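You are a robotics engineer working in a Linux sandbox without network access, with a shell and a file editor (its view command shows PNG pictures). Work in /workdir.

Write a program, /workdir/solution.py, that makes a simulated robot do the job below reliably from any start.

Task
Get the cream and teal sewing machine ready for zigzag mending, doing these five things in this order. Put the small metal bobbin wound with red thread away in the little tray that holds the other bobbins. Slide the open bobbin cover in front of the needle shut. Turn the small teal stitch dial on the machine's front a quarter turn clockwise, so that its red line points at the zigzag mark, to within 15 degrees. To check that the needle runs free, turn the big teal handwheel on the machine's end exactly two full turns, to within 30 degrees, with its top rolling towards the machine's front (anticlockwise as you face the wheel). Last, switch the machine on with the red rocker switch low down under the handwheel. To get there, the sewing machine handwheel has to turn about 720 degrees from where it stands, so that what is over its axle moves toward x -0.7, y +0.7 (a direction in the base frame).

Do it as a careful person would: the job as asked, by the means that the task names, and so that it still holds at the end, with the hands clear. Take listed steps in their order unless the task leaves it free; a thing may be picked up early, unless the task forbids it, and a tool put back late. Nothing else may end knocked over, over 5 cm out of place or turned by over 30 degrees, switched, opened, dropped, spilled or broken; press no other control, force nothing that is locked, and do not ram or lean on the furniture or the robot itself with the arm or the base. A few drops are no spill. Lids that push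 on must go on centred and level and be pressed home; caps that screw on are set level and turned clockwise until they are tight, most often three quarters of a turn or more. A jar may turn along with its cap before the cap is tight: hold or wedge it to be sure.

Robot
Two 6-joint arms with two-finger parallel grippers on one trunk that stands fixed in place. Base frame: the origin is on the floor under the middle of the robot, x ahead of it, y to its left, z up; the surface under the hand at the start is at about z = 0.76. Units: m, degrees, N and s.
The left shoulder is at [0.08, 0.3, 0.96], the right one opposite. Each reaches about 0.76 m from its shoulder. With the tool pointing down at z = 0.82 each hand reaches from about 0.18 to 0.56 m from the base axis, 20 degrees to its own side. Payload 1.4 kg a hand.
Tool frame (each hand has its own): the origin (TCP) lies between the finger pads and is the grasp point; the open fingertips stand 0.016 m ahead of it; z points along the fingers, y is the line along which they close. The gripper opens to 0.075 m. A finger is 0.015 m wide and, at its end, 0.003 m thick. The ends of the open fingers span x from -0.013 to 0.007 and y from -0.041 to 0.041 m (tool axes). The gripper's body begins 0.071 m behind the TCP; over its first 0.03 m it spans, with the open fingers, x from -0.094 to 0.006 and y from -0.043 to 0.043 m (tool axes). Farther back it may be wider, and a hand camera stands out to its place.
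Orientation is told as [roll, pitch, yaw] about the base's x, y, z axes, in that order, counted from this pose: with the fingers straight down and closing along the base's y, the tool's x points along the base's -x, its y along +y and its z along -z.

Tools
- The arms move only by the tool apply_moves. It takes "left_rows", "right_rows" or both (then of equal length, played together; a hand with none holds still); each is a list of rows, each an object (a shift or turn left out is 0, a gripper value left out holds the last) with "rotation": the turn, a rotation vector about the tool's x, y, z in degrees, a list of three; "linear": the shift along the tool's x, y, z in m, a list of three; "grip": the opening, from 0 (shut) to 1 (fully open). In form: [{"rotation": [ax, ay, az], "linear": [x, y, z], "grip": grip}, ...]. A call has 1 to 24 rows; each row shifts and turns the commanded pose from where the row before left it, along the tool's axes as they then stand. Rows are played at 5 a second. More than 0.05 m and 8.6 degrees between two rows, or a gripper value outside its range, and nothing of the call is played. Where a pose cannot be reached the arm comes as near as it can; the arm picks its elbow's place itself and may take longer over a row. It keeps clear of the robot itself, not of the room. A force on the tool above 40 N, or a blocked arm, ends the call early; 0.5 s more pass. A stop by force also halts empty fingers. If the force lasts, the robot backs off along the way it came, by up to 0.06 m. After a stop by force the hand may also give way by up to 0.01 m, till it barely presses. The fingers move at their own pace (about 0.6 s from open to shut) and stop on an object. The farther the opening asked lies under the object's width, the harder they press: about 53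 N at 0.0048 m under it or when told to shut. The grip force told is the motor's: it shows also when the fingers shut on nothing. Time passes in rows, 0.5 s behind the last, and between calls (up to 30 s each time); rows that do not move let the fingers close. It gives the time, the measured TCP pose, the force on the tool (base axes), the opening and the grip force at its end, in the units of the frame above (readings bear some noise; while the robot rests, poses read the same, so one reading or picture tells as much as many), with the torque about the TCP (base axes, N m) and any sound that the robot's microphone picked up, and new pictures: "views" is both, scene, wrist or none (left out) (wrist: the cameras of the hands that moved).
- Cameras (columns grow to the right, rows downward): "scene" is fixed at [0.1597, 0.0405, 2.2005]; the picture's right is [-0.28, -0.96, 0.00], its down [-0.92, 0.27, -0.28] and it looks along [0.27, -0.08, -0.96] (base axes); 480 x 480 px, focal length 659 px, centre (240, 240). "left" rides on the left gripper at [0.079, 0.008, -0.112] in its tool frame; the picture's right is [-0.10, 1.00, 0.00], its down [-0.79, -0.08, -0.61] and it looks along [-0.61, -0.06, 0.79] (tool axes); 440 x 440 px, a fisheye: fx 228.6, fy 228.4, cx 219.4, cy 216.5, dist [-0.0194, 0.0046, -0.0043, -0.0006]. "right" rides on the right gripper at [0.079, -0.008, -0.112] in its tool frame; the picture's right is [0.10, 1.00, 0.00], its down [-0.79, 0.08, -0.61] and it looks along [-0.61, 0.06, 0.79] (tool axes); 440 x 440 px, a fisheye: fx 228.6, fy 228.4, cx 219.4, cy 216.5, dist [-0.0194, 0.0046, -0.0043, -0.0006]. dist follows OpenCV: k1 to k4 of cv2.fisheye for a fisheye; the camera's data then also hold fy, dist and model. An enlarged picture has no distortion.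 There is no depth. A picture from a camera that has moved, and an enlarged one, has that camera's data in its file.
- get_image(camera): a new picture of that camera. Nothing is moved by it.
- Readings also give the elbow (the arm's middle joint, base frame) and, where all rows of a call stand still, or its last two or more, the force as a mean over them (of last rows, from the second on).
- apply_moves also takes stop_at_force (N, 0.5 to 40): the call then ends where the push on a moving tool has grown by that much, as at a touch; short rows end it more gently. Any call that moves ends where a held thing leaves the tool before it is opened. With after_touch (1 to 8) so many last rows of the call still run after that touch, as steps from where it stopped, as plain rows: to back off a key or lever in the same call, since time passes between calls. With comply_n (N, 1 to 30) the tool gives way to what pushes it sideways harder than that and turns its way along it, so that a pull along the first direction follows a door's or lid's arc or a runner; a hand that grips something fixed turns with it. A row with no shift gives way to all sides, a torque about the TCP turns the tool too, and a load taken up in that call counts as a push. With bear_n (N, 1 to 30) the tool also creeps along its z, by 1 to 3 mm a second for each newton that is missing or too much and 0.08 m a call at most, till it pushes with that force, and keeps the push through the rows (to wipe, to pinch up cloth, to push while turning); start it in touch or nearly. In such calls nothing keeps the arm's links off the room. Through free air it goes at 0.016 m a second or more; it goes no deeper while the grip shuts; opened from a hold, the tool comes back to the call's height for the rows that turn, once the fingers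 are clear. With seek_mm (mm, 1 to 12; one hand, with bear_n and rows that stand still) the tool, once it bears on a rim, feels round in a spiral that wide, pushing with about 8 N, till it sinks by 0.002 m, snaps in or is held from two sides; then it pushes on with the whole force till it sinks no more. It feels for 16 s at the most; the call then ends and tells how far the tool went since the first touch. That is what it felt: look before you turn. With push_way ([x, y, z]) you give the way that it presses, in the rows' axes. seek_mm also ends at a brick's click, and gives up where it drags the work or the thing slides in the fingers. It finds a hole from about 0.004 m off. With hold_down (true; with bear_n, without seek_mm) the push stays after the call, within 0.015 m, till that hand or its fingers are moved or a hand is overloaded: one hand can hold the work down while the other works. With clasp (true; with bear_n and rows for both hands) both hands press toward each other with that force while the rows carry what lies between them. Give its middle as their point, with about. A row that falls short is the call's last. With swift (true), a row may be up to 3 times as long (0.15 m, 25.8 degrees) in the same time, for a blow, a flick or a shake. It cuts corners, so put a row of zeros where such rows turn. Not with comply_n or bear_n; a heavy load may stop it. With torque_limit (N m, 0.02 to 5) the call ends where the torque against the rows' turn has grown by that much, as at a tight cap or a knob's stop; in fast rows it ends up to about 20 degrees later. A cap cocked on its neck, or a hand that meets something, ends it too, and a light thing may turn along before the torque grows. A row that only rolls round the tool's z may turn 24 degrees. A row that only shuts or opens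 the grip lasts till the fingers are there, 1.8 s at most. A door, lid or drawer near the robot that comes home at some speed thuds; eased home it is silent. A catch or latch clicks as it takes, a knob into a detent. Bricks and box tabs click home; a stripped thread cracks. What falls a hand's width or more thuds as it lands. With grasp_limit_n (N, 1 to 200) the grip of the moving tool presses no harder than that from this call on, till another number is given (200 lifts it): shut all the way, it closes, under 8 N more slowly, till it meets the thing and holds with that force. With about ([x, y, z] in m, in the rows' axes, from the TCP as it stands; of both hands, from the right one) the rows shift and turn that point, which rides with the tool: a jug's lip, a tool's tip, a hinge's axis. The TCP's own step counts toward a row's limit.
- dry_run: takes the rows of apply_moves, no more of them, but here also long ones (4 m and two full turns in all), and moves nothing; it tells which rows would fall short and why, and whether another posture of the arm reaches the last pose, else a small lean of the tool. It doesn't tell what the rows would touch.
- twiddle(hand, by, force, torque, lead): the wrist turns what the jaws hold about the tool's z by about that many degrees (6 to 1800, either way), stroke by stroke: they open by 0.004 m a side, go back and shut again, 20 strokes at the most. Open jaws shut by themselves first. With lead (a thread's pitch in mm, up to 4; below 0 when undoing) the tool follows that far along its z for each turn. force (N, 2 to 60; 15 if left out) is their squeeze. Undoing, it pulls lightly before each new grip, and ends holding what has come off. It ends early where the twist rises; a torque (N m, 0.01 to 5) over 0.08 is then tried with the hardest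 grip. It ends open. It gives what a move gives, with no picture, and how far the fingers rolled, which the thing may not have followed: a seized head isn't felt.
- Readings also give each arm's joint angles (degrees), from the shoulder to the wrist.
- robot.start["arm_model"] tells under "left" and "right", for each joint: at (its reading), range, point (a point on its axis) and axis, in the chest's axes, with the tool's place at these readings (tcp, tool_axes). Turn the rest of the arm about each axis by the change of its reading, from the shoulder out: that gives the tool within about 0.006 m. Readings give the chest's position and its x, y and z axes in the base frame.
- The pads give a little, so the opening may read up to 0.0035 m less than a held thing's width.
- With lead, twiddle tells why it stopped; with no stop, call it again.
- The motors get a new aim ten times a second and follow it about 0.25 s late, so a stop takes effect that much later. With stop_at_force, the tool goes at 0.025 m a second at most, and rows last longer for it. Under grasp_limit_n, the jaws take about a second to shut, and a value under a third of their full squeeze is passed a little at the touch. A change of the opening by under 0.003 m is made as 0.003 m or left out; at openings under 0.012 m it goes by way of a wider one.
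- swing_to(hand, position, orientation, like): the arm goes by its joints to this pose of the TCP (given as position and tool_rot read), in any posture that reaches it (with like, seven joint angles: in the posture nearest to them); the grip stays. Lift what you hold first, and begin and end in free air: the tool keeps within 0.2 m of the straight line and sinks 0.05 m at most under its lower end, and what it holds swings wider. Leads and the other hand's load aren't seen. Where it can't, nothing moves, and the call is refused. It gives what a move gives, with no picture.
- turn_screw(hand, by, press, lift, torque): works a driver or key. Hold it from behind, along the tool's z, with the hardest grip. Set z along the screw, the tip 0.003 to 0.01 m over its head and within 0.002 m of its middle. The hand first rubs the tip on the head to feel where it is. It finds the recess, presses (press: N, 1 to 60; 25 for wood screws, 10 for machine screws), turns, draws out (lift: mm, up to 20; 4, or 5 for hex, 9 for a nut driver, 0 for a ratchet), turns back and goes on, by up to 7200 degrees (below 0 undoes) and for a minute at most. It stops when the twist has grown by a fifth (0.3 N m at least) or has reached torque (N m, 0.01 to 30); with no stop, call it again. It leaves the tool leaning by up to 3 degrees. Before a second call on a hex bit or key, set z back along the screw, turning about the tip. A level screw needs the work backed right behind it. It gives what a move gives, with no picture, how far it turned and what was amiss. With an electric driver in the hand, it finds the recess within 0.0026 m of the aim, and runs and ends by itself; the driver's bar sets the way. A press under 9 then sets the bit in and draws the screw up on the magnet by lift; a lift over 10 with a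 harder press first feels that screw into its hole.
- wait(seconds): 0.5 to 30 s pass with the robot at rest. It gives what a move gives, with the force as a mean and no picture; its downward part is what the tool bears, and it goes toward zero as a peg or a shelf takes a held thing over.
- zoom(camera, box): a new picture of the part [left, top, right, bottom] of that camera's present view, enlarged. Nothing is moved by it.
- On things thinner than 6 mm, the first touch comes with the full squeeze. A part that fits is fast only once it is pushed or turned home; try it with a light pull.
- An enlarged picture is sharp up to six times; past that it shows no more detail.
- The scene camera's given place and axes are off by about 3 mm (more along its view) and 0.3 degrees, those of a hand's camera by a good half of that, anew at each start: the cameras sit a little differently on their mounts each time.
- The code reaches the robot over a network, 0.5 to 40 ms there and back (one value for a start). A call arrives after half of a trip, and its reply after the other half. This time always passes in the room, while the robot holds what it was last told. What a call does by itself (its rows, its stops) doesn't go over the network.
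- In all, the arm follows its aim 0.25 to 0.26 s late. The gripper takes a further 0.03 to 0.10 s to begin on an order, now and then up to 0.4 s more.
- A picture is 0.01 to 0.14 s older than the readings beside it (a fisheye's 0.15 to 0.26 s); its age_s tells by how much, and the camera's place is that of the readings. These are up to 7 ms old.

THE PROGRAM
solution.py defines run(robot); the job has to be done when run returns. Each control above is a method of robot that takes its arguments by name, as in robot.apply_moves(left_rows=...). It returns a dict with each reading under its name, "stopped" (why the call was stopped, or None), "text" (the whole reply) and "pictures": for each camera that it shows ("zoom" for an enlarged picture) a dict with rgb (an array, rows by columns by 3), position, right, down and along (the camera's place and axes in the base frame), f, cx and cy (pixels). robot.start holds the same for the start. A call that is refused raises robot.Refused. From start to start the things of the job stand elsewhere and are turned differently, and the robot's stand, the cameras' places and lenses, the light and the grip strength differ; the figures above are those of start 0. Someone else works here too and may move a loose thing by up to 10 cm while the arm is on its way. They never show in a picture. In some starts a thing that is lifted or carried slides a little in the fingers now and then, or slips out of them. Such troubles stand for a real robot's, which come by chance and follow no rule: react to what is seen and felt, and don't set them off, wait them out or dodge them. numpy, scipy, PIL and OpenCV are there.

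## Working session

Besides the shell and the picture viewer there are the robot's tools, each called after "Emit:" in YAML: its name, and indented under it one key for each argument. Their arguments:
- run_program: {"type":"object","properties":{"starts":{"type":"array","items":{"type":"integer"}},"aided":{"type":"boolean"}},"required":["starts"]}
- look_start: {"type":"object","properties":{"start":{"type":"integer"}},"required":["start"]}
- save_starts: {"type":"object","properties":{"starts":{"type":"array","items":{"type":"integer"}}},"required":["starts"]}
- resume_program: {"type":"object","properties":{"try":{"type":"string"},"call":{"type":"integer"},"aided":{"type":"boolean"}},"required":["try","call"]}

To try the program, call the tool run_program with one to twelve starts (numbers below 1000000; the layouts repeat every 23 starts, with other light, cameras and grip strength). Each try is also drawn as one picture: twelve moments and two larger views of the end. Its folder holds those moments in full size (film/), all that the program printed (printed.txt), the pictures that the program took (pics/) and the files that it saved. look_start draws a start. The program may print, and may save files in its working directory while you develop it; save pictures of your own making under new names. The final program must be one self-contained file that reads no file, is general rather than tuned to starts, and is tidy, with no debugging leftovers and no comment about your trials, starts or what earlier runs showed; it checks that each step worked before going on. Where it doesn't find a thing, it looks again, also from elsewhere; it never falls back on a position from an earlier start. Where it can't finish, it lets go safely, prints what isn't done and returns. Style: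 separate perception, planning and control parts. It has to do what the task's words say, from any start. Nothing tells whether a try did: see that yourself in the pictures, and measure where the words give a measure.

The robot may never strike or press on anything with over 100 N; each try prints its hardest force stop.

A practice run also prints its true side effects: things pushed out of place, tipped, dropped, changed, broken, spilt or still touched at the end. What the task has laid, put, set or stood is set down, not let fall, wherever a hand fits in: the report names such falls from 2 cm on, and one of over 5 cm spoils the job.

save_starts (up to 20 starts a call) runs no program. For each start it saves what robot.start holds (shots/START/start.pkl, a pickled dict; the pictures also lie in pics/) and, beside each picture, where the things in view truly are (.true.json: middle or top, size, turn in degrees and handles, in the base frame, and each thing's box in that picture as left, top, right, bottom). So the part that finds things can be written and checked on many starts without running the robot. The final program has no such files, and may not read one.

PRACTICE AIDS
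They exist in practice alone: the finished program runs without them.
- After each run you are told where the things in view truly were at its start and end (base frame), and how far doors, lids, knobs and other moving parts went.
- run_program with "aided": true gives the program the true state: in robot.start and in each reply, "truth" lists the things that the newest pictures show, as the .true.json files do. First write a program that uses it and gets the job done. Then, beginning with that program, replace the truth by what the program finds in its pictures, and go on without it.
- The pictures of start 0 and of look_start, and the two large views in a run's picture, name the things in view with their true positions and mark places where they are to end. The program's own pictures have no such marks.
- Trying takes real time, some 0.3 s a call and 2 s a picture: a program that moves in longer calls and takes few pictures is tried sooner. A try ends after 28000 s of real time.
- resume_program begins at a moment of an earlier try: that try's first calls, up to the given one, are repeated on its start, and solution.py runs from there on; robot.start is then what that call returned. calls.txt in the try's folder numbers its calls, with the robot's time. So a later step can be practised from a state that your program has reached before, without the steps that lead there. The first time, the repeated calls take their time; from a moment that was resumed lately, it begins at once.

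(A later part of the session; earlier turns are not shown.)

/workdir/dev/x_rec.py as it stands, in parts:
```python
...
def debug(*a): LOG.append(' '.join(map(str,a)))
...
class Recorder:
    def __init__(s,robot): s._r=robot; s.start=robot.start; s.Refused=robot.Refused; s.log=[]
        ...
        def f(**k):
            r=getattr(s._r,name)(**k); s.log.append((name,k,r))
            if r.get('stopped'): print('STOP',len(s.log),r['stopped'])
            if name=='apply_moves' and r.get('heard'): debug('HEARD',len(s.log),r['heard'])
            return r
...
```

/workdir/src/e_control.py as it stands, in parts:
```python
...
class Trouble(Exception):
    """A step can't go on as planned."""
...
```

```bash
cd /workdir && cat src/d_planning.py src/a_geometry.py
```

```text
# --------------------------------------------------------------------------------------
# Planning
# --------------------------------------------------------------------------------------

JOINT_LOW = vec(-148, -88, 16, -88, 2, -118)
JOINT_HIGH = vec(173, 118, 175, 88, 178, 118)
LEVEL_TOOL = np.array([Z * -1, Y, X]).T
TIP = vec(0, 0, 0.016)
FULL_GAP = 0.075
STAND_OFF = 0.04
CAMERA, SIGHT_LINE = vec(0.079, 0, -0.112), unit((-0.31, 0, 0.95))
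CAMERA_BALL = (0.088, 0, -0.125, 0.022)

# Boxes to keep out of, in the machine frame.
OBSTACLES = {
    **MACHINE_BOXES,
    "desk": ((-0.47, -0.9, 0.0), (0.3, 1.0, DESK)),
    "small things": ((-0.47, -0.05, DESK), (-0.09, 0.7, DESK + 0.017)),
    "wall": ((0.17, -1.0, 0.0), (0.6, 1.2, 2.0)),
    "spools": ((-0.29, -0.3, DESK), (-0.21, -0.05, 0.814)),
    "pin cushion": ((-0.21, -0.3, DESK), (-0.02, -0.16, 0.803)),
    "clothes": ((-0.025, -0.4, DESK), (0.2, -0.088, 0.847)),
    "far end": ((-0.14, 0.44, DESK), (0.2, 0.7, 0.87)),
}


def aimed(azimuth, dip, roll=0.0):
    """Tool axes with the fingers pointing to an azimuth and dipped below the level."""
    return rot(Z * azimuth) @ rot(Y * dip) @ LEVEL_TOOL @ rot(Z * roll)


def line(start, end, step=0.01, turn=3.0):
    """Poses on the straight way from one pose to another, without the first."""
    twist = start.twist_to(end)
    count = max(1, math.ceil(max(norm(twist[:3]) / step, norm(twist[3:]) / turn)))
    return [start.nudged(twist * k / count) for k in range(1, count + 1)]


def joint_line(start, end, step=4.0, least=1):
    count = max(least, math.ceil(np.abs(end - start).max() / step))
    return [start + (end - start) * k / count for k in range(1, count + 1)]


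def joint_margin(q):
    """Degrees left to the nearest end of a joint's range."""
    return float(min((q - JOINT_LOW).min(), (JOINT_HIGH - q).min()))


class Chain:
    """The kinematics of one arm in the base frame; `sign` is 1 on the right, -1 on the left."""
    SHOULDER, UPPER, FORE, LINK = 0.02, 0.264, vec(0.245, 0, 0.06), 0.074
    HAND = vec(0.044, 0, 0.1663)

    def __init__(self, sign):
        self.sign, self.root = sign, vec(0.06, -0.3 * sign, 0.96)

    def links(self, q):
        """The elbow's and both wrist joints' places, and the tool's pose."""
        R = rot(Z * self.sign * q[0])
        place, places = self.root + R @ X * self.SHOULDER, []
        for turn, link in zip(q[1:4] - (90, 0, 0), (X * self.UPPER, self.FORE, X * self.LINK)):
            R = R @ rot(Y * turn)
            place = place + R @ link
            places.append(place)
        R = R @ rot(Z * self.sign * (90 - q[4])) @ rot(X * self.sign * q[5]) @ LEVEL_TOOL
        return places, Pose(place + R @ self.HAND, R)

    def pose(self, q):
        return self.links(q)[1]

    def joints(self, pose):
        """The joint angles, elbow up, that give a pose; beyond the reach, a straight elbow."""
        wrist = pose(-self.HAND) - self.root
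        heading = math.degrees(math.atan2(wrist[1], wrist[0]))
        R = rot(Z * -heading) @ pose.R @ LEVEL_TOOL.T
        pitch, yaw = math.atan2(-R[2, 0], R[0, 0]), math.asin(np.clip(R[1, 0], -1, 1))
        roll = math.atan2(-R[1, 2], R[1, 1])
        out = math.hypot(*wrist[:2]) - self.SHOULDER - self.LINK * math.cos(pitch)
        up = wrist[2] + self.LINK * math.sin(pitch)
        fore = norm(self.FORE)
        cosine = (out ** 2 + up ** 2 - self.UPPER ** 2 - fore ** 2) / (2 * self.UPPER * fore)
        cosine = np.clip(cosine, -1, 1)
        bend = math.acos(cosine)
        rise = math.atan2(up, out) + math.atan2(fore * math.sin(bend), self.UPPER + fore * cosine)
        elbow = bend + math.atan2(self.FORE[2], self.FORE[0])
        rise, elbow, pitch, yaw, roll = np.degrees([rise, elbow, pitch, yaw, roll])
        return vec(self.sign * heading, 90 - rise, elbow, wrap(pitch + rise - elbow),
                   90 - self.sign * yaw, self.sign * roll)

    def jacobian(self, q):
        """The tool's twist for a degree of each joint."""
        here = self.pose(q)
        return np.array([here.twist_to(self.pose(q + 0.01 * e)) for e in np.eye(6)]).T / 0.01


def hand_balls(gap, tips):
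    """Balls (x, y, z, radius) that cover the hand, with or without its fingertips."""
    half = gap / 2
    balls = [CAMERA_BALL, (0.045, 0, -0.14, 0.015), (-0.044, 0, -0.125, 0.037)]
    for side in (-1, 1):
        balls += [(x, side * 0.038, z, 0.005) for x in (-0.09, -0.044, 0.002)
                  for z in (-0.07, -0.1)]
        balls += [(x, side * (half + 0.008), z, 0.008) for x, z in
                  ((-0.084, -0.056), (-0.06, -0.04), (-0.04, -0.025), (0, -0.03), (0, -0.055))]
        if tips:
            balls += [(x, side * (half + 0.001), z, 0.002) for x, z in
                      ((-0.005, 0.014), (0.005, 0.014), (-0.021, 0.0), (0.005, -0.008))]
    return np.array(balls)


class ArmModel:
    """An arm among the obstacles. Its poses are true ones in the machine frame.

    `station` is the machine's pose in the base frame, and `error` the twist from the hand's
    pose as read to its true one.
    """

    def __init__(self, sign):
        self.chain, self.station, self.error = Chain(sign), Pose(), np.zeros(6)

    def true_pose(self, read):
        return (self.station.inverse @ read).nudged(self.error)

    def pose(self, q):
        return self.true_pose(self.chain.pose(q))

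    def joints(self, pose):
        return self.chain.joints(self.station @ pose.nudged(-self.error))

    def clearance(self, q, gap=FULL_GAP, tips=True, but=None):
        boxes = np.array([box for name, box in OBSTACLES.items() if name != but])
        (elbow, outer, wrist), tool = self.chain.links(q)
        balls = hand_balls(gap, tips)
        arm = [elbow + (outer - elbow) * share for share in (0, 0.25, 0.5, 0.75, 1)] + [wrist]
        centres = np.vstack([self.true_pose(tool)(balls[:, :3]), self.station.inverse(arm)])
        distances = box_distance(centres[:, None], boxes[:, 0], boxes[:, 1]).min(axis=1)
        return float(np.min(distances - np.r_[balls[:, 3], [0.04] * len(arm)]))

    def strain(self, poses, space, **hand):
        """What it costs to work near the joints' ends or nearer than `space` to anything."""
        postures = [self.joints(pose) for pose in poses]
        margin = min(map(joint_margin, postures))
        if margin < 4:
            return np.inf
        least = min(self.clearance(q, **hand) for q in postures)
        if least < 0.2 * space:
            return np.inf
        elbow = min(q[2] for q in postures) - JOINT_LOW[2]
        return 60 * (max(0, 1 - margin / 15) ** 2 + max(0, 1 - elbow / 40) ** 2
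                     + 2 * max(0, 1 - least / space) ** 2)

    def path(self, start, goal, gap, margin=0.035):
        """Postures from one to another, by a detour if the direct way comes near anything."""
        def detours(q):
            tool = self.pose(q)
            shifts = (0.06 * Z, -0.06 * tool.R @ Z, 0.12 * Z - 0.06 * tool.R @ Z,
                      0.08 * Z - 0.12 * X, 0.2 * Z - 0.1 * X)
            options = [self.joints(tool.shifted(shift)) for shift in shifts]
            return [[]] + [[option] for option in options if joint_margin(option) > 2]

        def length(stops):
            return np.abs(np.diff(stops, axis=0)).max(axis=1).sum()

        ends = [(self.pose(q)(TIP), self.clearance(q, gap)) for q in (start, goal)]

        def shortfall(q):
            """How far the clearance falls under the margin, or what the ends leave of it."""
            tip = self.pose(q)(TIP)
            needed = min(margin, *(free + 0.25 * norm(tip - end) for end, free in ends))
            return needed - self.clearance(q, gap)

        routes = [[start, *up, *down, goal] for up in detours(start) for down in detours(goal)]
        best = (0.4 * margin, None)
        for stops in sorted(routes, key=length):
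            path = sum((joint_line(a, b) for a, b in zip(stops, stops[1:])), [])
            worst = max(map(shortfall, path))
            if worst < 0.004:
                return path
            best = min(best, (worst, path), key=lambda option: option[0])
        return best[1]


def ranked(options, cost):
    """The options of finite cost, the cheapest first."""
    costs = [cost(option) for option in options]
    return [options[k] for k in np.argsort(costs) if np.isfinite(costs[k])]


def distinct(poses, apart, most=4):
    """The first poses that are turned well apart from each other."""
    kept = []
    for pose in poses:
        if len(kept) < most and all(norm(other.twist_to(pose)[3:]) > apart for other in kept):
            kept.append(pose)
    return kept


def angle_between(a, b):
    return math.degrees(math.acos(np.clip(unit(a) @ unit(b), -1, 1)))


def viewpoints(arm, joints, focus, facing, distance=0.2):
    """Hand poses from which the camera sees a point from about one side, the best first."""
    def cost(pose):
        slant = angle_between(-facing, pose.R @ SIGHT_LINE)
        way = np.abs(arm.joints(pose) - joints).max()
        return np.inf if slant > 55 else slant + 0.1 * way + arm.strain([pose], 0.05)

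    turns = itertools.product(range(-60, 91, 15), range(-15, 91, 15), range(-90, 91, 45))
    views = [Pose(focus - R @ (CAMERA + distance * SIGHT_LINE), R)
             for R in itertools.starmap(aimed, turns)]
    return distinct(ranked(views, cost), 28)


def push_approach(pose, way):
    """The poses that lead up to a push: where to look from, and where the run-up begins."""
    return pose.shifted(0.03 * Z - STAND_OFF * way), pose.shifted(-0.022 * way)


def pushing_poses(arm, point, way, travel, but=None):
    """Hand poses that set the shut fingertips on a point to push it, the best first."""
    def cost(pose):
        slant = angle_between(way, pose.R @ Z)
        if slant > 66:
            return np.inf
        stages = [*push_approach(pose, way), pose, pose.shifted(way * (travel + 0.004))]
        return slant + arm.strain(stages, 0.025, gap=0, tips=False, but=but)

    heading = round(math.degrees(math.atan2(way[1], way[0])))
    turns = itertools.product(range(heading - 65, heading + 66, 5), range(0, 51, 5),
                              range(-105, 106, 15))
    poses = [Pose(point - R @ leading_corner(R, way), R) for R in itertools.starmap(aimed, turns)]
    return distinct(ranked(poses, cost), 15)


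def leading_corner(R, way):
    """The point of the fingertips' edge that is foremost along a way, in tool axes."""
    return TIP + X * 0.006 * np.clip(5 * way @ R @ X, -1, 1)


def pinch_at(foot, R):
    """The tool pose that has a small thing between the pads, the fingertips just off its floor."""
    lowest = min((R @ (TIP + X * x))[2] for x in (-0.006, 0.006))
    return Pose(vec(*(foot - R @ Z * 0.01)[:2], foot[2] + 0.002 - lowest), R)


def pinching_axes(arm, foot, goal, tray, gap):
    """Tool axes for carrying the bobbin upright from its foot to a goal, the best first."""
    tips = [TIP + (x, side * (gap / 2 + 0.004), 0) for x in (-0.01, 0.008) for side in (-1, 1)]

    def cost(pose):
        stages = [pinch_at(place + Z * up, pose.R) for place in (foot, goal) for up in (0, 0.06)]
        beyond = np.abs(tray.inverse(stages[0](tips)))[:, :2] - TRAY_HALF
        cameras = tray.inverse([stage(CAMERA_BALL[:3]) for stage in stages])
        headroom = box_distance(cameras, (*-TRAY_HALF, 0), (*TRAY_HALF, DESK + 0.017)).min()
        cramped = (max(0, 1 - beyond.max(axis=1).min() / 0.008)
                   + 2 * max(0, 1 - (headroom - CAMERA_BALL[3]) / 0.015))
        return (0.5 * angle_between(pose.R @ Z, -Z) + 40 * cramped
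                + arm.strain(stages, 0.025, gap=gap, tips=False, but="small things"))

    turns = itertools.product(range(-120, 151, 10), range(40, 91, 5))
    poses = ranked([Pose(R=R) for R in itertools.starmap(aimed, turns)], cost)
    return [pose.R for pose in distinct(poses, 15)]


@dataclass(eq=False)
class KnobGrip:
    """A pinch across a knob, tilted off its axis, and the angles between which it can turn."""
    knob: Knob
    tilt: float
    first: float = 0.0
    last: float = 0.0

    def pose(self, angle, off=0.0):
        """The hand's pose at an angle, drawn off the knob by some way along its axis."""
        inward, pad = self.knob.inward, vec(-0.002, 0, 0.004)
        R = np.array([-Z, np.cross(Z, inward), inward]).T @ rot(Y * -self.tilt)
        ahead = max(inward @ R @ (TIP + X * x - pad) for x in (-0.006, 0.006))
        centre = self.knob.face + inward * (self.knob.height - 0.005 - ahead - off)
        return self.turned(Pose(centre - R @ pad, R), angle)

    def turned(self, pose, angle):
        return pose.turned_about(self.knob.face, self.knob.axis * angle)


def knob_grips(arm, knob, wanted=100):
    """Ways to pinch a knob with their costs; long strokes, small tilts and ease cost least."""
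    options, angles = [], np.arange(-200, 201, 5)
    for tilt in range(-30, 71, 10):
        grip = KnobGrip(knob, tilt)
        costs = [arm.strain([grip.pose(angle), grip.pose(angle, STAND_OFF)], 0.02,
                            tips=False, but=knob.name) for angle in angles]
        for first, last in itertools.combinations(range(len(angles)), 2):
            span, worst = angles[last] - angles[first], max(costs[first:last + 1])
            if 20 <= span <= wanted and worst < 60:
                options.append((0.3 * abs(tilt) + 0.4 * worst - span,
                                replace(grip, first=angles[first], last=angles[last])))
    best = {}
    for cost, grip in sorted(options, key=lambda option: option[0]):
        best.setdefault(grip.tilt, (cost, grip))
    return list(best.values())
"""Gets the sewing machine ready for zigzag mending.

Parts: geometry and models, perception, planning, control, and the job itself.
Units are metres and degrees. The machine frame lies on the floor under the root of
the handwheel: x points from the machine's front to its back, y to the needle end.
"""
import contextlib
import copy
import itertools
import math
from dataclasses import dataclass, field, replace

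import cv2
import numpy as np
from scipy.spatial.transform import Rotation

# --------------------------------------------------------------------------------------
# Geometry
# --------------------------------------------------------------------------------------

X, Y, Z = np.eye(3)


def vec(*values):
    return np.array(values, float)


def norm(v):
    return float(np.linalg.norm(v))


def unit(v):
    return np.asarray(v, float) / norm(v)


def rot(rotvec):
    """The matrix of a rotation vector."""
    return cv2.Rodrigues(np.radians(np.asarray(rotvec, float)))[0]


def rotvec(matrix):
    return Rotation.from_matrix(matrix).as_rotvec(degrees=True)


def wrap(angle, period=360.0):
    return (angle + period / 2) % period - period / 2


class Pose:
    """A place and an orientation; `a @ b` chains two, `a(points)` maps points."""

    def __init__(self, p=(0, 0, 0), R=None):
        self.p = np.asarray(p, float)
        self.R = np.eye(3) if R is None else R

    def __matmul__(self, other):
        return Pose(self.R @ other.p + self.p, self.R @ other.R)

    def __call__(self, points):
        return np.asarray(points, float) @ self.R.T + self.p

    @property
    def inverse(self):
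        return Pose(-self.R.T @ self.p, self.R.T)

    @property
    def yaw(self):
        return math.degrees(math.atan2(self.R[1, 0], self.R[0, 0]))

    def shifted(self, shift):
        return Pose(self.p + shift, self.R)

    def nudged(self, twist):
        """Shifted by twist[:3] and turned about its own origin by twist[3:], in outer axes."""
        return Pose(self.p + twist[:3], rot(twist[3:]) @ self.R)

    def twist_to(self, other):
        return np.r_[other.p - self.p, rotvec(other.R @ self.R.T)]

    def turned_about(self, point, turn):
        R = rot(turn)
        return Pose(point + R @ (self.p - point), R @ self.R)


def flat_pose(x, y, yaw):
    return Pose((x, y, 0), rot(Z * yaw))


def rounded_box(low, high, radius=0.0):
    """Points whose convex hull is a box with rounded edges."""
    low, high = np.asarray(low, float) + radius, np.asarray(high, float) - radius
    octant = [unit(d) for d in itertools.product(range(3), repeat=3) if max(d) == 2]
    points = []
    for upper in itertools.product((False, True), repeat=3):
        corner, signs = np.where(upper, high, low), np.where(upper, 1, -1)
        points += [corner + radius * signs * d for d in octant] if radius else [corner]
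    return np.array(points)


def turned_shape(centre, axis, profile, sides=32):
    """Points on a body of revolution; the profile lists (distance along the axis, radius)."""
    u = X if abs(axis[0]) < 0.5 else Y
    angles = np.arange(sides)[:, None] * 2 * np.pi / sides
    ring = np.cos(angles) * u + np.sin(angles) * np.cross(axis, u)
    return np.vstack([np.asarray(centre) + along * axis + r * ring for along, r in profile])


def box_distance(points, low, high):
    """Signed distance of points from a box, negative inside."""
    out = np.maximum(np.asarray(low) - points, points - np.asarray(high))
    return np.linalg.norm(np.maximum(out, 0), axis=-1) + np.minimum(out.max(axis=-1), 0)
```

```bash
cd /workdir && ls runs/025_start870 runs/025_start870/pics | head -80; sed -n 1,12p runs/025_start870/calls.txt | cut -c1-250; cat dev/mk.sh; cat dev/x7.py; cat dev/x_rec.py
```

```text
runs/025_start870:
calls.txt
film
film.png
pics
printed.txt
solution.py

runs/025_start870/pics:
000_left.json
000_left.png
000_right.json
000_right.png
000_scene.json
000_scene.png
009_left.json
009_left.png
010_zoom.json
010_zoom.png
016_left.json
016_left.png
017_zoom.json
017_zoom.png
021_left.json
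021_left.png
022_zoom.json
022_zoom.png
030_left.json
030_left.png
031_zoom.json
031_zoom.png
045_left.json
045_left.png
046_zoom.json
046_zoom.png
055_left.json
055_left.png
056_zoom.json
056_zoom.png
076_left.json
076_left.png
077_zoom.json
077_zoom.png
080_left.json
080_left.png
081_zoom.json
081_zoom.png
101_left.json
101_left.png
102_zoom.json
102_zoom.png
106_left.json
106_left.png
107_zoom.json
107_zoom.png
111_left.json
111_left.png
112_zoom.json
112_zoom.png
116_left.json
116_left.png
117_zoom.json
117_zoom.png
153_left.json
153_left.png
154_zoom.json
154_zoom.png
158_left.json
158_left.png
159_zoom.json
159_zoom.png
162_left.json
162_left.png
163_zoom.json
163_zoom.png
168_left.json
168_left.png
169_zoom.json
169_zoom.png
191_left.json
1 1.6 s apply_moves
2 3.1 s apply_moves
3 6.8 s apply_moves
4 12.2 s apply_moves
5 13.3 s apply_moves
6 14.7 s wait
7 14.7 s get_image
8 14.7 s zoom
9 20.3 s apply_moves
10 25.4 s apply_moves
11 26.7 s wait
12 26.7 s get_image
#!/bin/bash
# mk.sh experiment.py -> solution.py ; with no arguments: the final file, without debug lines
cd /workdir
if [ $# = 0 ]; then cat src/[a-z]_*.py | grep -v -E "^\s*debug\(|# DEBUG$" > solution.py
else (cat src/[a-z]_*.py; echo; echo "debug = print"; cat "$@") > solution.py; fi
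python -c "import ast;ast.parse(open('solution.py').read())"

def _tinit(self,*a):
    import traceback
    Exception.__init__(self,*a); debug('RAISED',a[0][:30],'>'.join(f.name for f in traceback.extract_stack()[-8:-1]))
Trouble.__init__=_tinit
def run(robot):
    rig=Rig(robot); station=find_machine(rig)
    for arm in rig.arms: arm.model.station=station
    carry_out(TurnKnob(rig,"wheel",WHEEL,720,12,False)); carry_out(SwitchOn(rig))
    for arm in rig.arms: arm.park()

import pickle
np.set_printoptions(precision=4, suppress=True, linewidth=160)
LOG=[]
def debug(*a): LOG.append(' '.join(map(str,a)))
_print=print
def print(*a): debug(*a); _print(*a)
class Recorder:
    def __init__(s,robot): s._r=robot; s.start=robot.start; s.Refused=robot.Refused; s.log=[]
    def __getattr__(s,name):
        def f(**k):
            r=getattr(s._r,name)(**k); s.log.append((name,k,r))
            if r.get('stopped'): print('STOP',len(s.log),r['stopped'])
            if name=='apply_moves' and r.get('heard'): debug('HEARD',len(s.log),r['heard'])
            return r
        return f
    def save(s):
        open('log.txt','w').write('\n'.join(LOG)+'\n')
        def small(r):
            r=dict(r); r['pictures']={n:{**p,'rgb':cv2.imencode('.png',np.asarray(p['rgb'],np.uint8))[1]} for n,p in r.get('pictures',{}).items()}; return r
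        pickle.dump([('start',{},small(s.start))]+[(n,k,small(r)) for n,k,r in s.log],open('rec.pkl','wb'))
main=run
def run(robot):
    import traceback
    rec=Recorder(robot)
    global debug
    debug=lambda *a: LOG.append('%4d '%len(rec.log)+' '.join(map(str,a)))
    try: main(rec)
    except Exception: print(traceback.format_exc()[-900:])
    finally: rec.save()
```

View /workdir/runs/025_start870/film.png

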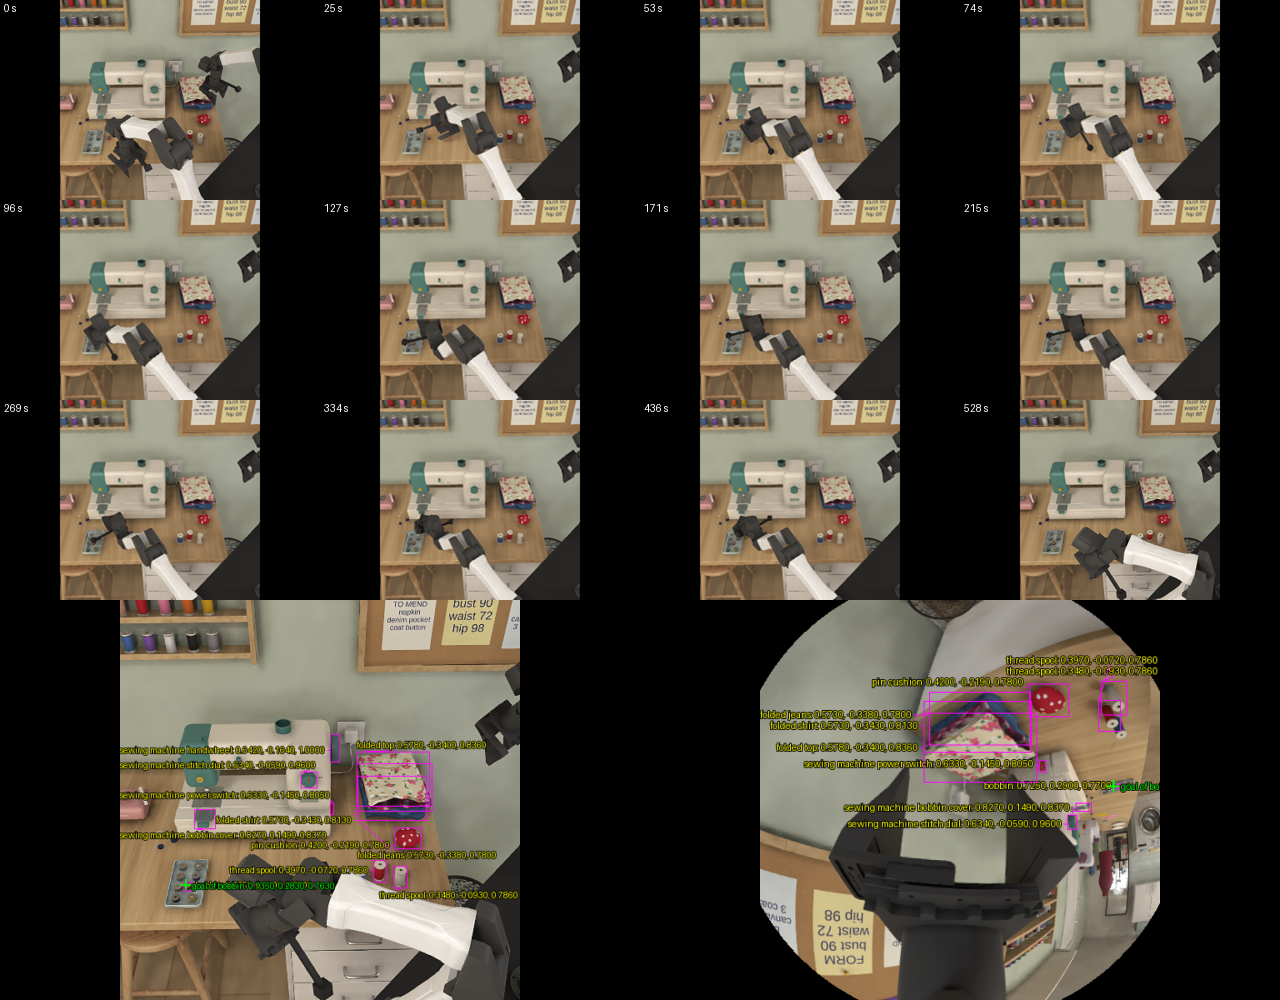

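```bash
cd /workdir && cat > dev/x8.py <<'EOF'

def _tinit(self,*a):
    import traceback
    Exception.__init__(self,*a); debug('RAISED',a[0][:30],'>'.join(f.name for f in traceback.extract_stack()[-8:-1]))
Trouble.__init__=_tinit
EOF
dev/mk.sh dev/x8.py dev/x_rec.py && echo built
```

```text
built
```

Emit:
run_program:
  starts: [870,2322]
  aided: true

```text
start 870: the program ran to its end; ended at 599 s after 379 calls; force stops 0; side effects: none; picture: runs/026_start870/film.png
truly, at the start (base frame, m): bobbin middle [0.699, 0.214, 0.766], turned -37.0 degrees; bobbin tray top [0.735, 0.283, 0.763], turned 135.0 degrees; sewing machine bobbin cover middle [0.801, 0.175, 0.837], slid to 0.042 (shut 0.0, open 0.042); sewing machine stitch dial middle [0.634, -0.059, 0.96], turned to 0.0 degrees (shut 0.0, open 180.0); sewing machine handwheel middle [0.642, -0.164, 1.0], turned to -0.0 degrees (shut 0.0, open 360.0); sewing machine power switch middle [0.633, -0.145, 0.805], turned to -7.0 degrees (shut -7.0, open 7.0); pin cushion middle [0.42, -0.219, 0.78]; folded top middle [0.578, -0.34, 0.836], turned -129.0 degrees; folded shirt middle [0.573, -0.343, 0.813], turned -128.0 degrees; folded jeans middle [0.573, -0.338, 0.78], turned -130.0 degrees; thread spool middle [0.348, -0.093, 0.786], turned 135.0 degrees; thread spool middle [0.397, -0.072, 0.786], turned 135.0 degrees; thread spool middle [0.419, -0.023, 0.786], turned 135.0 degrees; bobbin middle [0.685, 0.305, 0.77], turned 45.0 degrees; sewing desk right top drawer middle [0.484, -0.102, 0.623], slid to 0.0 (shut 0.0, open 0.343); bobbin middle [0.713, 0.333, 0.77], turned 45.0 degrees
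truly, at the end (base frame, m): bobbin middle [0.72, 0.291, 0.77], turned -37.0 degrees; bobbin tray top [0.733, 0.283, 0.763], turned 134.0 degrees; sewing machine bobbin cover middle [0.825, 0.151, 0.837], slid to 0.0086 (shut 0.0, open 0.042); sewing machine stitch dial middle [0.634, -0.059, 0.96], turned to 0.0 degrees (shut 0.0, open 180.0); sewing machine handwheel middle [0.642, -0.164, 1.0], turned to 0.0 degrees (shut 0.0, open 360.0); sewing machine power switch middle [0.633, -0.145, 0.805], turned to -7.0 degrees (shut -7.0, open 7.0); pin cushion middle [0.42, -0.219, 0.78]; folded top middle [0.578, -0.34, 0.836], turned -129.0 degrees; folded shirt middle [0.573, -0.343, 0.813], turned -128.0 degrees; folded jeans middle [0.573, -0.338, 0.78], turned -130.0 degrees; thread spool middle [0.348, -0.093, 0.786], turned 135.0 degrees; thread spool middle [0.397, -0.072, 0.786], turned 135.0 degrees
truly, parts that move: sewing machine bobbin cover slides from 0 (shut) to 42 (open) mm: 42 at the start, 8.6 to 42 on the way, 8.6 at the end; sewing machine stitch dial turns from 0 (shut) to 180 (open) degrees: 0 at the start, 0 to 0 on the way, 0 at the end; sewing machine handwheel turns from 0 (shut) to 360 (open) degrees: -0 at the start, -0 to -0 on the way, 0 at the end; sewing machine power switch turns from -7 (shut) to 7 (open) degrees: -7 at the start, -7 to -7 on the way, -7 at the end; sewing desk right top drawer slides from 0 (shut) to 343 (open) mm: 0 at the start, 0 to 0 on the way, 0 at the end; sewing machine speed slider slides from 0 (shut) to 50 (open) mm: 0 at the start, 0 to 0 on the way, 0 at the end; sewing machine start button slides from 0 (shut) to 2 (open) mm: -0 at the start, -0 to -0 on the way, -0 at the end; sewing machine presser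 foot slides from 0 (shut) to 12 (open) mm: 12 at the start, 11.9 to 12 on the way, 11.9 at the end
STOP 120 stopped in row 3 (left hand): the arm was blocked; the commanded pose is now the measured one
Trying to slide the bobbin cover shut: stopped in row 3 (left hand): the arm was blocked; the commanded pose is now the measured one.
Trying to slide the bobbin cover shut: the left arm doesn't reach that far.
Trying to slide the bobbin cover shut: the left arm doesn't reach that far.
Trying to slide the bobbin cover shut: the left arm doesn't reach that far.
Trying to slide the bobbin cover shut: the left arm doesn't reach that far.
Trying to slide the bobbin cover shut: the left arm doesn't reach that far.
Trying to slide the bobbin cover shut: the left arm doesn't reach that far.
STOP 335 stopped in row 7 (left hand): the arm was blocked; the commanded pose is now the measured one
Trying to slide the bobbin cover shut: the left arm doesn't reach that far.
Not done: slide the bobbin cover shut; set the dial to zigzag; turn the handwheel twice round; switch the machine on.

start 2322: the program ran to its end; ended at 699 s after 510 calls; force stops 0; side effects: none; picture: runs/026_start2322/film.png
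truly, at the start (base frame, m): bobbin middle [0.494, 0.183, 0.766], turned 67.0 degrees; bobbin tray top [0.47, 0.27, 0.763], turned 180.0 degrees; sewing machine bobbin cover middle [0.593, 0.24, 0.837], slid to 0.042 (shut 0.0, open 0.042); sewing machine stitch dial middle [0.64, -0.043, 0.96], turned to 0.0 degrees (shut 0.0, open 180.0); sewing machine handwheel middle [0.72, -0.112, 1.0], turned to -0.0 degrees (shut 0.0, open 360.0); sewing machine power switch middle [0.7, -0.104, 0.805], turned to -7.0 degrees (shut -7.0, open 7.0); thread spool middle [0.462, -0.27, 0.786], turned -180.0 degrees; bobbin middle [0.419, 0.29, 0.77], turned 90.0 degrees; bobbin middle [0.419, 0.25, 0.77], turned 90.0 degrees; bobbin middle [0.453, 0.29, 0.77], turned 90.0 degrees; bobbin tray middle [0.47, 0.27, 0.766], turned 180.0 degrees; bobbin middle [0.487, 0.29, 0.77], turned 90.0 degrees; thread spool middle [0.482, -0.22, 0.786], turned -180.0 degrees; bobbin middle [0.487, 0.25, 0.77], turned 90.0 degrees; bobbin middle [0.521, 0.29, 0.77], turned 90.0 degrees; thread spool middle [0.462, -0.17, 0.786], turned -180.0 degrees
truly, at the end (base frame, m): bobbin middle [0.456, 0.261, 0.77], turned 64.0 degrees; bobbin tray top [0.47, 0.27, 0.763], turned 180.0 degrees; sewing machine bobbin cover middle [0.635, 0.24, 0.837], slid to 0.0 (shut 0.0, open 0.042); sewing machine stitch dial middle [0.64, -0.043, 0.96], turned to 90.0 degrees (shut 0.0, open 180.0); sewing machine handwheel middle [0.72, -0.112, 1.0], turned to 723.2 degrees (shut 0.0, open 360.0); sewing machine power switch middle [0.7, -0.104, 0.805], turned to 7.0 degrees (shut -7.0, open 7.0); bobbin middle [0.419, 0.29, 0.77], turned 90.0 degrees; thread spool middle [0.462, -0.27, 0.786], turned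 -180.0 degrees; bobbin middle [0.419, 0.25, 0.77], turned 90.0 degrees; bobbin middle [0.453, 0.29, 0.77], turned 90.0 degrees; thread spool middle [0.482, -0.22, 0.786], turned -180.0 degrees; bobbin middle [0.487, 0.29, 0.77], turned 90.0 degrees; bobbin tray middle [0.47, 0.27, 0.766], turned 180.0 degrees; bobbin middle [0.487, 0.25, 0.77], turned 90.0 degrees; thread spool middle [0.462, -0.17, 0.786], turned -180.0 degrees; bobbin middle [0.521, 0.29, 0.77], turned 90.0 degrees
truly, parts that move: sewing machine bobbin cover slides from 0 (shut) to 42 (open) mm: 42 at the start, -0 to 42 on the way, 0 at the end; sewing machine stitch dial turns from 0 (shut) to 180 (open) degrees: 0 at the start, 0 to 90 on the way, 90 at the end; sewing machine handwheel turns from 0 (shut) to 360 (open) degrees: -0 at the start, -0.5 to 723.2 on the way, 723.2 at the end; sewing machine power switch turns from -7 (shut) to 7 (open) degrees: -7 at the start, -7 to 7 on the way, 7 at the end; sewing machine start button slides from 0 (shut) to 2 (open) mm: -0 at the start, -0 to -0 on the way, -0 at the end; sewing machine speed slider slides from 0 (shut) to 50 (open) mm: 0 at the start, 0 to 0 on the way, 0 at the end; sewing machine needle bar slides from 0 (shut) to 11 (open) mm: 0 at the start, 0 to 0.6 on the way, 0.6 at the end; sewing machine presser foot slides from 0 (shut) to 12 (open) mm: 12 at the start, 11.9 to 12 on the way, 11.9 at the end
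STOP 452 stopped in row 6 (right hand): the arm was blocked (hand on something outside); the commanded pose is now the measured one
Trying to switch the machine on: stopped in row 6 (right hand): the arm was blocked (hand on something outside); the commanded pose is now the measured one.
All done.
```

```bash
cd /workdir && cp dev/final_023.py solution.py; grep -n -A200 "done put" runs/026_start870/log.txt | cut -c1-190 | head -130
```

```text
25:  80 done put the red bobbin in the tray 113.7
26-  84   V ['tab'] True (256, np.float64(0.8797250859106529)) 1.0 [-0.4 -0.9  0.9 -0.2  0.1 -0.1 -1. ]
27-  84  cover 41.2 (90, np.float64(0.9375))
28-  88   V ['tab'] True (202, np.float64(0.8211382113821138)) 0.83 [-0.3 -0.4  0.5  0.2  0.2 -0.1  1.3]
29-  93   V ['tab'] True (153, np.float64(0.6194331983805668)) 0.34 [-0.9  0.7 -0.2  0.  -0.2  0.1 -1.5]
30-  96   R [-18.    0.4  -2.5] [ 0.3  0.1 -0.6  0.8  0.2  0.2]
31-  97   R [-13.2   0.    0.8] [ 0.4  0.3 -0.6  0.6  0.5 -0. ]
32-  98   R [-9.5 -0.8  1.8] [ 0.3  0.4 -0.8  0.9  0.3 -0.1]
33-  99   R [-6.3  0.4  0.7] [ 0.3  0.5 -0.7  0.8  0.2 -0.1]
34- 100   R [-3.3  0.5 -0.4] [ 0.4  0.3 -0.6  0.8  0.3 -0.1]
35- 101   N 0.0 [-1.3 -0.7  0.7]
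36- 102   N 0.0 [-0.3  0.   0.2]
37- 103   N 0.6 [ 0.8 -0.4  0.4]
38- 104   N 1.3 [ 5.1 -0.4  0.1]
39- 105   N 1.3 [ 9.  -0.1  0.1]
40- 106   N 1.3 [12.4  0.2  0.3]
41- 107   N 1.5 [16.2  0.4  0.1]
42- 108   N 1.6 [19.7  0.5  0.1]
43- 109   N 1.8 [23.3  0.6 -0. ]
44- 110   N 2.0 [26.5  0.7  0.1]
45- 111   N 2.3 [30.   1.1 -0. ]
46- 112   N 2.5 [32.3  1.7 -0.2]
47- 113   N 3.2 [34.1  2.   0.1]
48- 114   N 3.5 [35.3  1.1 -0.4]
49- 115   N 4.3 [37.9  1.6 -0.6]
50- 116   N 4.0 [39.8 -0.4 -3. ]
51- 117   N 4.0 [ 51.2 -21.1 -18.4]
52- 120 STOP 120 stopped in row 3 (left hand): the arm was blocked; the commanded pose is now the measured one
53- 120 RAISED stopped in row 3 (left hand):  carry_out>do>poke>let_go>trace>follow>play
54- 120 Trying to slide the bobbin cover shut: stopped in row 3 (left hand): the arm was blocked; the commanded pose is now the measured one.
55- 125   V ['tab'] True (269, np.float64(0.893687707641196)) 1.0 [ 0.5  0.2 -0.4 -0.2 -0.1  0.1  0.6]
56- 125  cover 9.0 (90, np.float64(0.9375))
57- 129   V ['tab'] True (222, np.float64(0.891566265060241)) 0.76 [-0.3 -0.6  0.4  0.2  0.2 -0.1  0.7]
58- 135   V ['tab'] True (195, np.float64(0.8227848101265823)) 0.22 [ 0.3  0.4  0.  -0.  -0.1 -0.1  0.3]
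59- 141   V ['tab'] True (140, np.float64(0.660377358490566)) 0.35 [-0.8  0.6 -0.2 -0.1  0.  -0.2 -1.3]
60- 145   R [-11.5   0.3   2.4] [ 0.3  0.2  2.2 -0.4  0.6  0.3]
61- 146   R [-8.7  0.3 -1. ] [ 0.3 -0.4  3.  -0.3  0.5  0.4]
62- 147   R [-8.6 -0.7 -5.2] [ 0.2 -0.5  2.5 -0.5  0.1  0.5]
63- 148   R [-4.4  1.4  2.5] [ 0.2 -0.5  3.3 -1.3 -0.2  0.4]
64- 149   R [-2.6  0.6  2.2] [ 0.2 -0.3  3.5 -1.5 -0.1  0.3]
65- 150   N 0.0 [-0.3  0.1  0.5]
66- 151   N 0.0 [ 2.  -0.3 -0.1]
67- 152   N 0.0 [ 5.   0.3 -3.1]
68- 153   N 0.0 [  5.5  -2.7 -20.6]
69- 154   N 0.9 [  9.2  -5.6 -16.2]
70- 154 RAISED the left arm doesn't reach tha run>carry_out>do>poke>push>press>posture
71- 154 Trying to slide the bobbin cover shut: the left arm doesn't reach that far.
72- 159   V ['tab'] True (268, np.float64(0.8933333333333333)) 1.0 [ 0.6  0.3 -0.4 -0.2 -0.2  0.2  0.6]
73- 159  cover 9.0 (89, np.float64(0.9270833333333334))
74- 163   V ['tab'] True (228, np.float64(0.8142857142857143)) 0.74 [-0.2 -0.7  0.3  0.1  0.1 -0.  -0.7]
75- 172   V ['tab'] True (77, np.float64(0.4666666666666667)) 0.36 [-0.7  0.8  0.1  0.1 -0.2  0.   0.2]
76- 177   R [-12.8   0.4   1.5] [ 0.2  0.5  1.4 -0.6 -0.2  0.5]
77- 178   R [-10.1   0.4   2.5] [ 0.2  0.4  2.  -0.6  0.   0.7]
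78- 179   R [-8.4 -1.2 -0. ] [ 0.2  0.6  1.3 -0.   0.4  0.6]
79- 180   R [-4.8  1.   0.6] [ 0.3  0.2  2.4 -0.7  0.5  0.3]
80- 181   R [-3.1 -0.1 -0.2] [ 0.2  0.2  2.4 -0.8  0.1  0.3]
81- 182   N 0.0 [-1.4  0.1 -0.9]
82- 183   N 0.2 [ 0.6 -0.3 -0.9]
83- 184   N 0.2 [ 2.7 -0.2 -0.9]
84- 185   N 0.1 [ 5.5  0.6 -0.8]
85- 186   N 0.0 [  5.3  -0.3 -14. ]
86- 187   N 1.2 [  9.9  -5.8 -10.3]
87- 187 RAISED the left arm doesn't reach tha run>carry_out>do>poke>push>press>posture
88- 187 Trying to slide the bobbin cover shut: the left arm doesn't reach that far.
89- 192   V ['tab'] True (268, np.float64(0.8933333333333333)) 1.0 [ 0.5  0.3 -0.4 -0.2 -0.1  0.   0.6]
90- 192  cover 9.0 (89, np.float64(0.9270833333333334))
91- 196   V ['tab'] True (228, np.float64(0.8142857142857143)) 0.75 [-0.2 -0.6  0.4  0.1  0.1 -0.  -0.7]
92- 205   V ['tab'] True (81, np.float64(0.48502994011976047)) 0.35 [-0.3  0.5 -0.1  0.1 -0.2 -0.1  0.4]
93- 208   R [-12.5  -0.3  -0.2] [0.1 0.6 1.2 0.2 0.  0.2]
94- 209   R [-10.3   0.5  -0.6] [0.2 0.5 1.2 0.3 0.2 0.2]
95- 210   R [-6.5 -0.3 -0.1] [ 0.1  0.4  1.9 -0.6 -0.1  0.2]
96- 211   R [-6.4  0.2 -1.6] [ 0.1  0.6  1.4 -0.6 -0.2  0.3]
97- 212   R [-3.6  0.9  0.7] [ 0.2  0.6  1.4 -0.5 -0.2  0.3]
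98- 213   N 0.0 [-1.4  0.5  1.5]
99- 214   N 0.0 [1.1 0.3 1.3]
100- 215   N 0.0 [4.2 0.8 1.2]
101- 216   N 0.0 [ 7.1  0.8 -2.5]
102- 217   N 0.0 [  5.4  -2.5 -29.7]
103- 218   N 1.2 [11.2 -5.8 -6.2]
104- 218 RAISED the left arm doesn't reach tha run>carry_out>do>poke>push>press>posture
105- 218 Trying to slide the bobbin cover shut: the left arm doesn't reach that far.
106- 223   V ['tab'] True (276, np.float64(0.9049180327868852)) 1.0 [ 0.4  0.4 -0.3 -0.2 -0.1  0.1  0.6]
107- 223  cover 8.9 (91, np.float64(0.9479166666666666))
108- 229   V ['tab'] True (170, np.float64(0.8673469387755102)) 1.0 [-0.2 -0.5  0.4  0.   0.1 -0.2 -0.3]
109- 235   V ['tab'] True (159, np.float64(0.8324607329842932)) 0.23 [ 0.   0.4 -0.1  0.7 -0.1  0.4 -0.7]
110- 241   V ['tab'] True (120, np.float64(0.6382978723404256)) 0.34 [-0.5  0.4 -0.  -0.4 -0.2  0.1  0.8]
111- 246   R [-15.6   1.2   3.5] [ 0.3  0.8  0.5  0.2 -0.1  0.3]
112- 247   R [-10.9  -0.6   2.5] [0.2 0.8 0.9 0.2 0.2 0.3]
113- 248   R [-10.   -0.2  -0.6] [0.2 0.9 0.6 0.2 0.1 0.3]
114- 249   R [-5.9  1.1  0.9] [ 0.3  0.8  1.3 -0.5  0.2  0.3]
115- 250   R [-2.4 -0.9 -0.6] [ 0.3  0.5  1.5 -0.2  0.4  0.4]
116- 251   N 0.0 [-1.  -0.3  0. ]
117- 252   N 0.3 [ 2.6 -0.2  0.5]
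118- 253   N 0.0 [ 4.4  1.2 -1.3]
119- 254   N 0.0 [ 5.8  3.1 -1.9]
120- 255   N 0.4 [ 7.8  1.3 -6.5]
121- 256   N 0.5 [  9.   -2.7 -18.3]
122- 257   N 1.0 [ 12.7  -4.3 -15.5]
123- 257 RAISED the left arm doesn't reach tha run>carry_out>do>poke>push>press>posture
124- 257 Trying to slide the bobbin cover shut: the left arm doesn't reach that far.
125- 264   V ['tab'] True (266, np.float64(0.8866666666666667)) 1.0 [ 0.4  0.3 -0.4 -0.  -0.   0.1  0.6]
126- 264  cover 8.6 (89, np.float64(0.9270833333333334))
127- 270   V ['tab'] True (176, np.float64(0.822429906542056)) 1.0 [-0.2 -0.6  0.4  0.   0.1 -0.2 -0.4]
128- 276   V ['tab'] True (160, np.float64(0.8333333333333334)) 0.23 [ 0.2  0.4 -0.1  0.8 -0.1  0.3 -1. ]
129- 282   V ['tab'] True (118, np.float64(0.6378378378378379)) 0.34 [-0.2  0.1 -0.  -0.4 -0.2  0.   0.5]
130- 285   R [-12.2   0.7  -0.1] [ 0.1  0.6  0.6  0.7 -0.2  0.4]
131- 286   R [-10.1  -0.7  -4.5] [ 0.1  0.3  1.  -0.  -0.1  0.4]
132- 287   R [-8.3  0.6  0.7] [ 0.2  0.5  0.8 -0.2  0.2  0.4]
133- 288   R [-4.1 -0.1  4.2] [ 0.1  0.9  0.7 -0.1 -0.   0.4]
134- 289   R [-2.7  0.9  1.3] [0.1 0.6 1.2 0.2 0.  0.4]
135- 290   N 0.0 [-0.9 -0.6 -2.8]
136- 291   N 0.1 [ 1.5  0.  -1.8]
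137- 292   N 0.0 [ 3.2  0.6 -1.8]
138- 293   N 0.2 [ 6.   0.  -2.1]
139- 294   N 0.0 [ 7.6  2.  -5.3]
140- 295   N 0.2 [  8.5  -0.3 -11.8]
141- 296   N 0.9 [13.1 -4.1 -9.2]
142- 296 RAISED the left arm doesn't reach tha run>carry_out>do>poke>push>press>posture
143- 296 Trying to slide the bobbin cover shut: the left arm doesn't reach that far.
144- 303   V ['tab'] True (267, np.float64(0.89)) 1.0 [ 0.2  0.5 -0.4 -0.1 -0.   0.1  0.6]
145- 303  cover 8.4 (91, np.float64(0.9479166666666666))
146- 309   V ['tab'] True (180, np.float64(0.8780487804878049)) 1.0 [-0.1 -0.5  0.4  0.   0.1 -0.3 -0.2]
147- 314   V ['tab'] True (166, np.float64(0.8383838383838383)) 0.23 [-0.1  0.2  0.2 -0.  -0.   0.1 -0.2]
148- 320   V ['tab'] True (154, np.float64(0.7979274611398963)) 0.34 [-0.4  0.2 -0.1  0.4 -0.   0.3 -0.4]
149- 324   R [-12.2   0.    1.4] [-0.1  0.8  0.5  0.8 -0.4  0.2]
150- 325   R [-10.3   0.6  -1.3] [ 0.   0.4  1.3  0.  -0.3  0.2]
151- 326   R [-8.2 -1.7 -1.5] [-0.   0.7  0.8  0.  -0.2  0.2]
152- 327   R [-5.7  0.1  0.5] [0.1 0.7 0.8 0.  0.  0.3]
153- 328   R [-1.8 -0.1 -0.3] [-0.1  0.4  1.5 -0.4 -0.2  0.3]
154- 329   N 0.0 [-0.2  1.1 -0.5]
```

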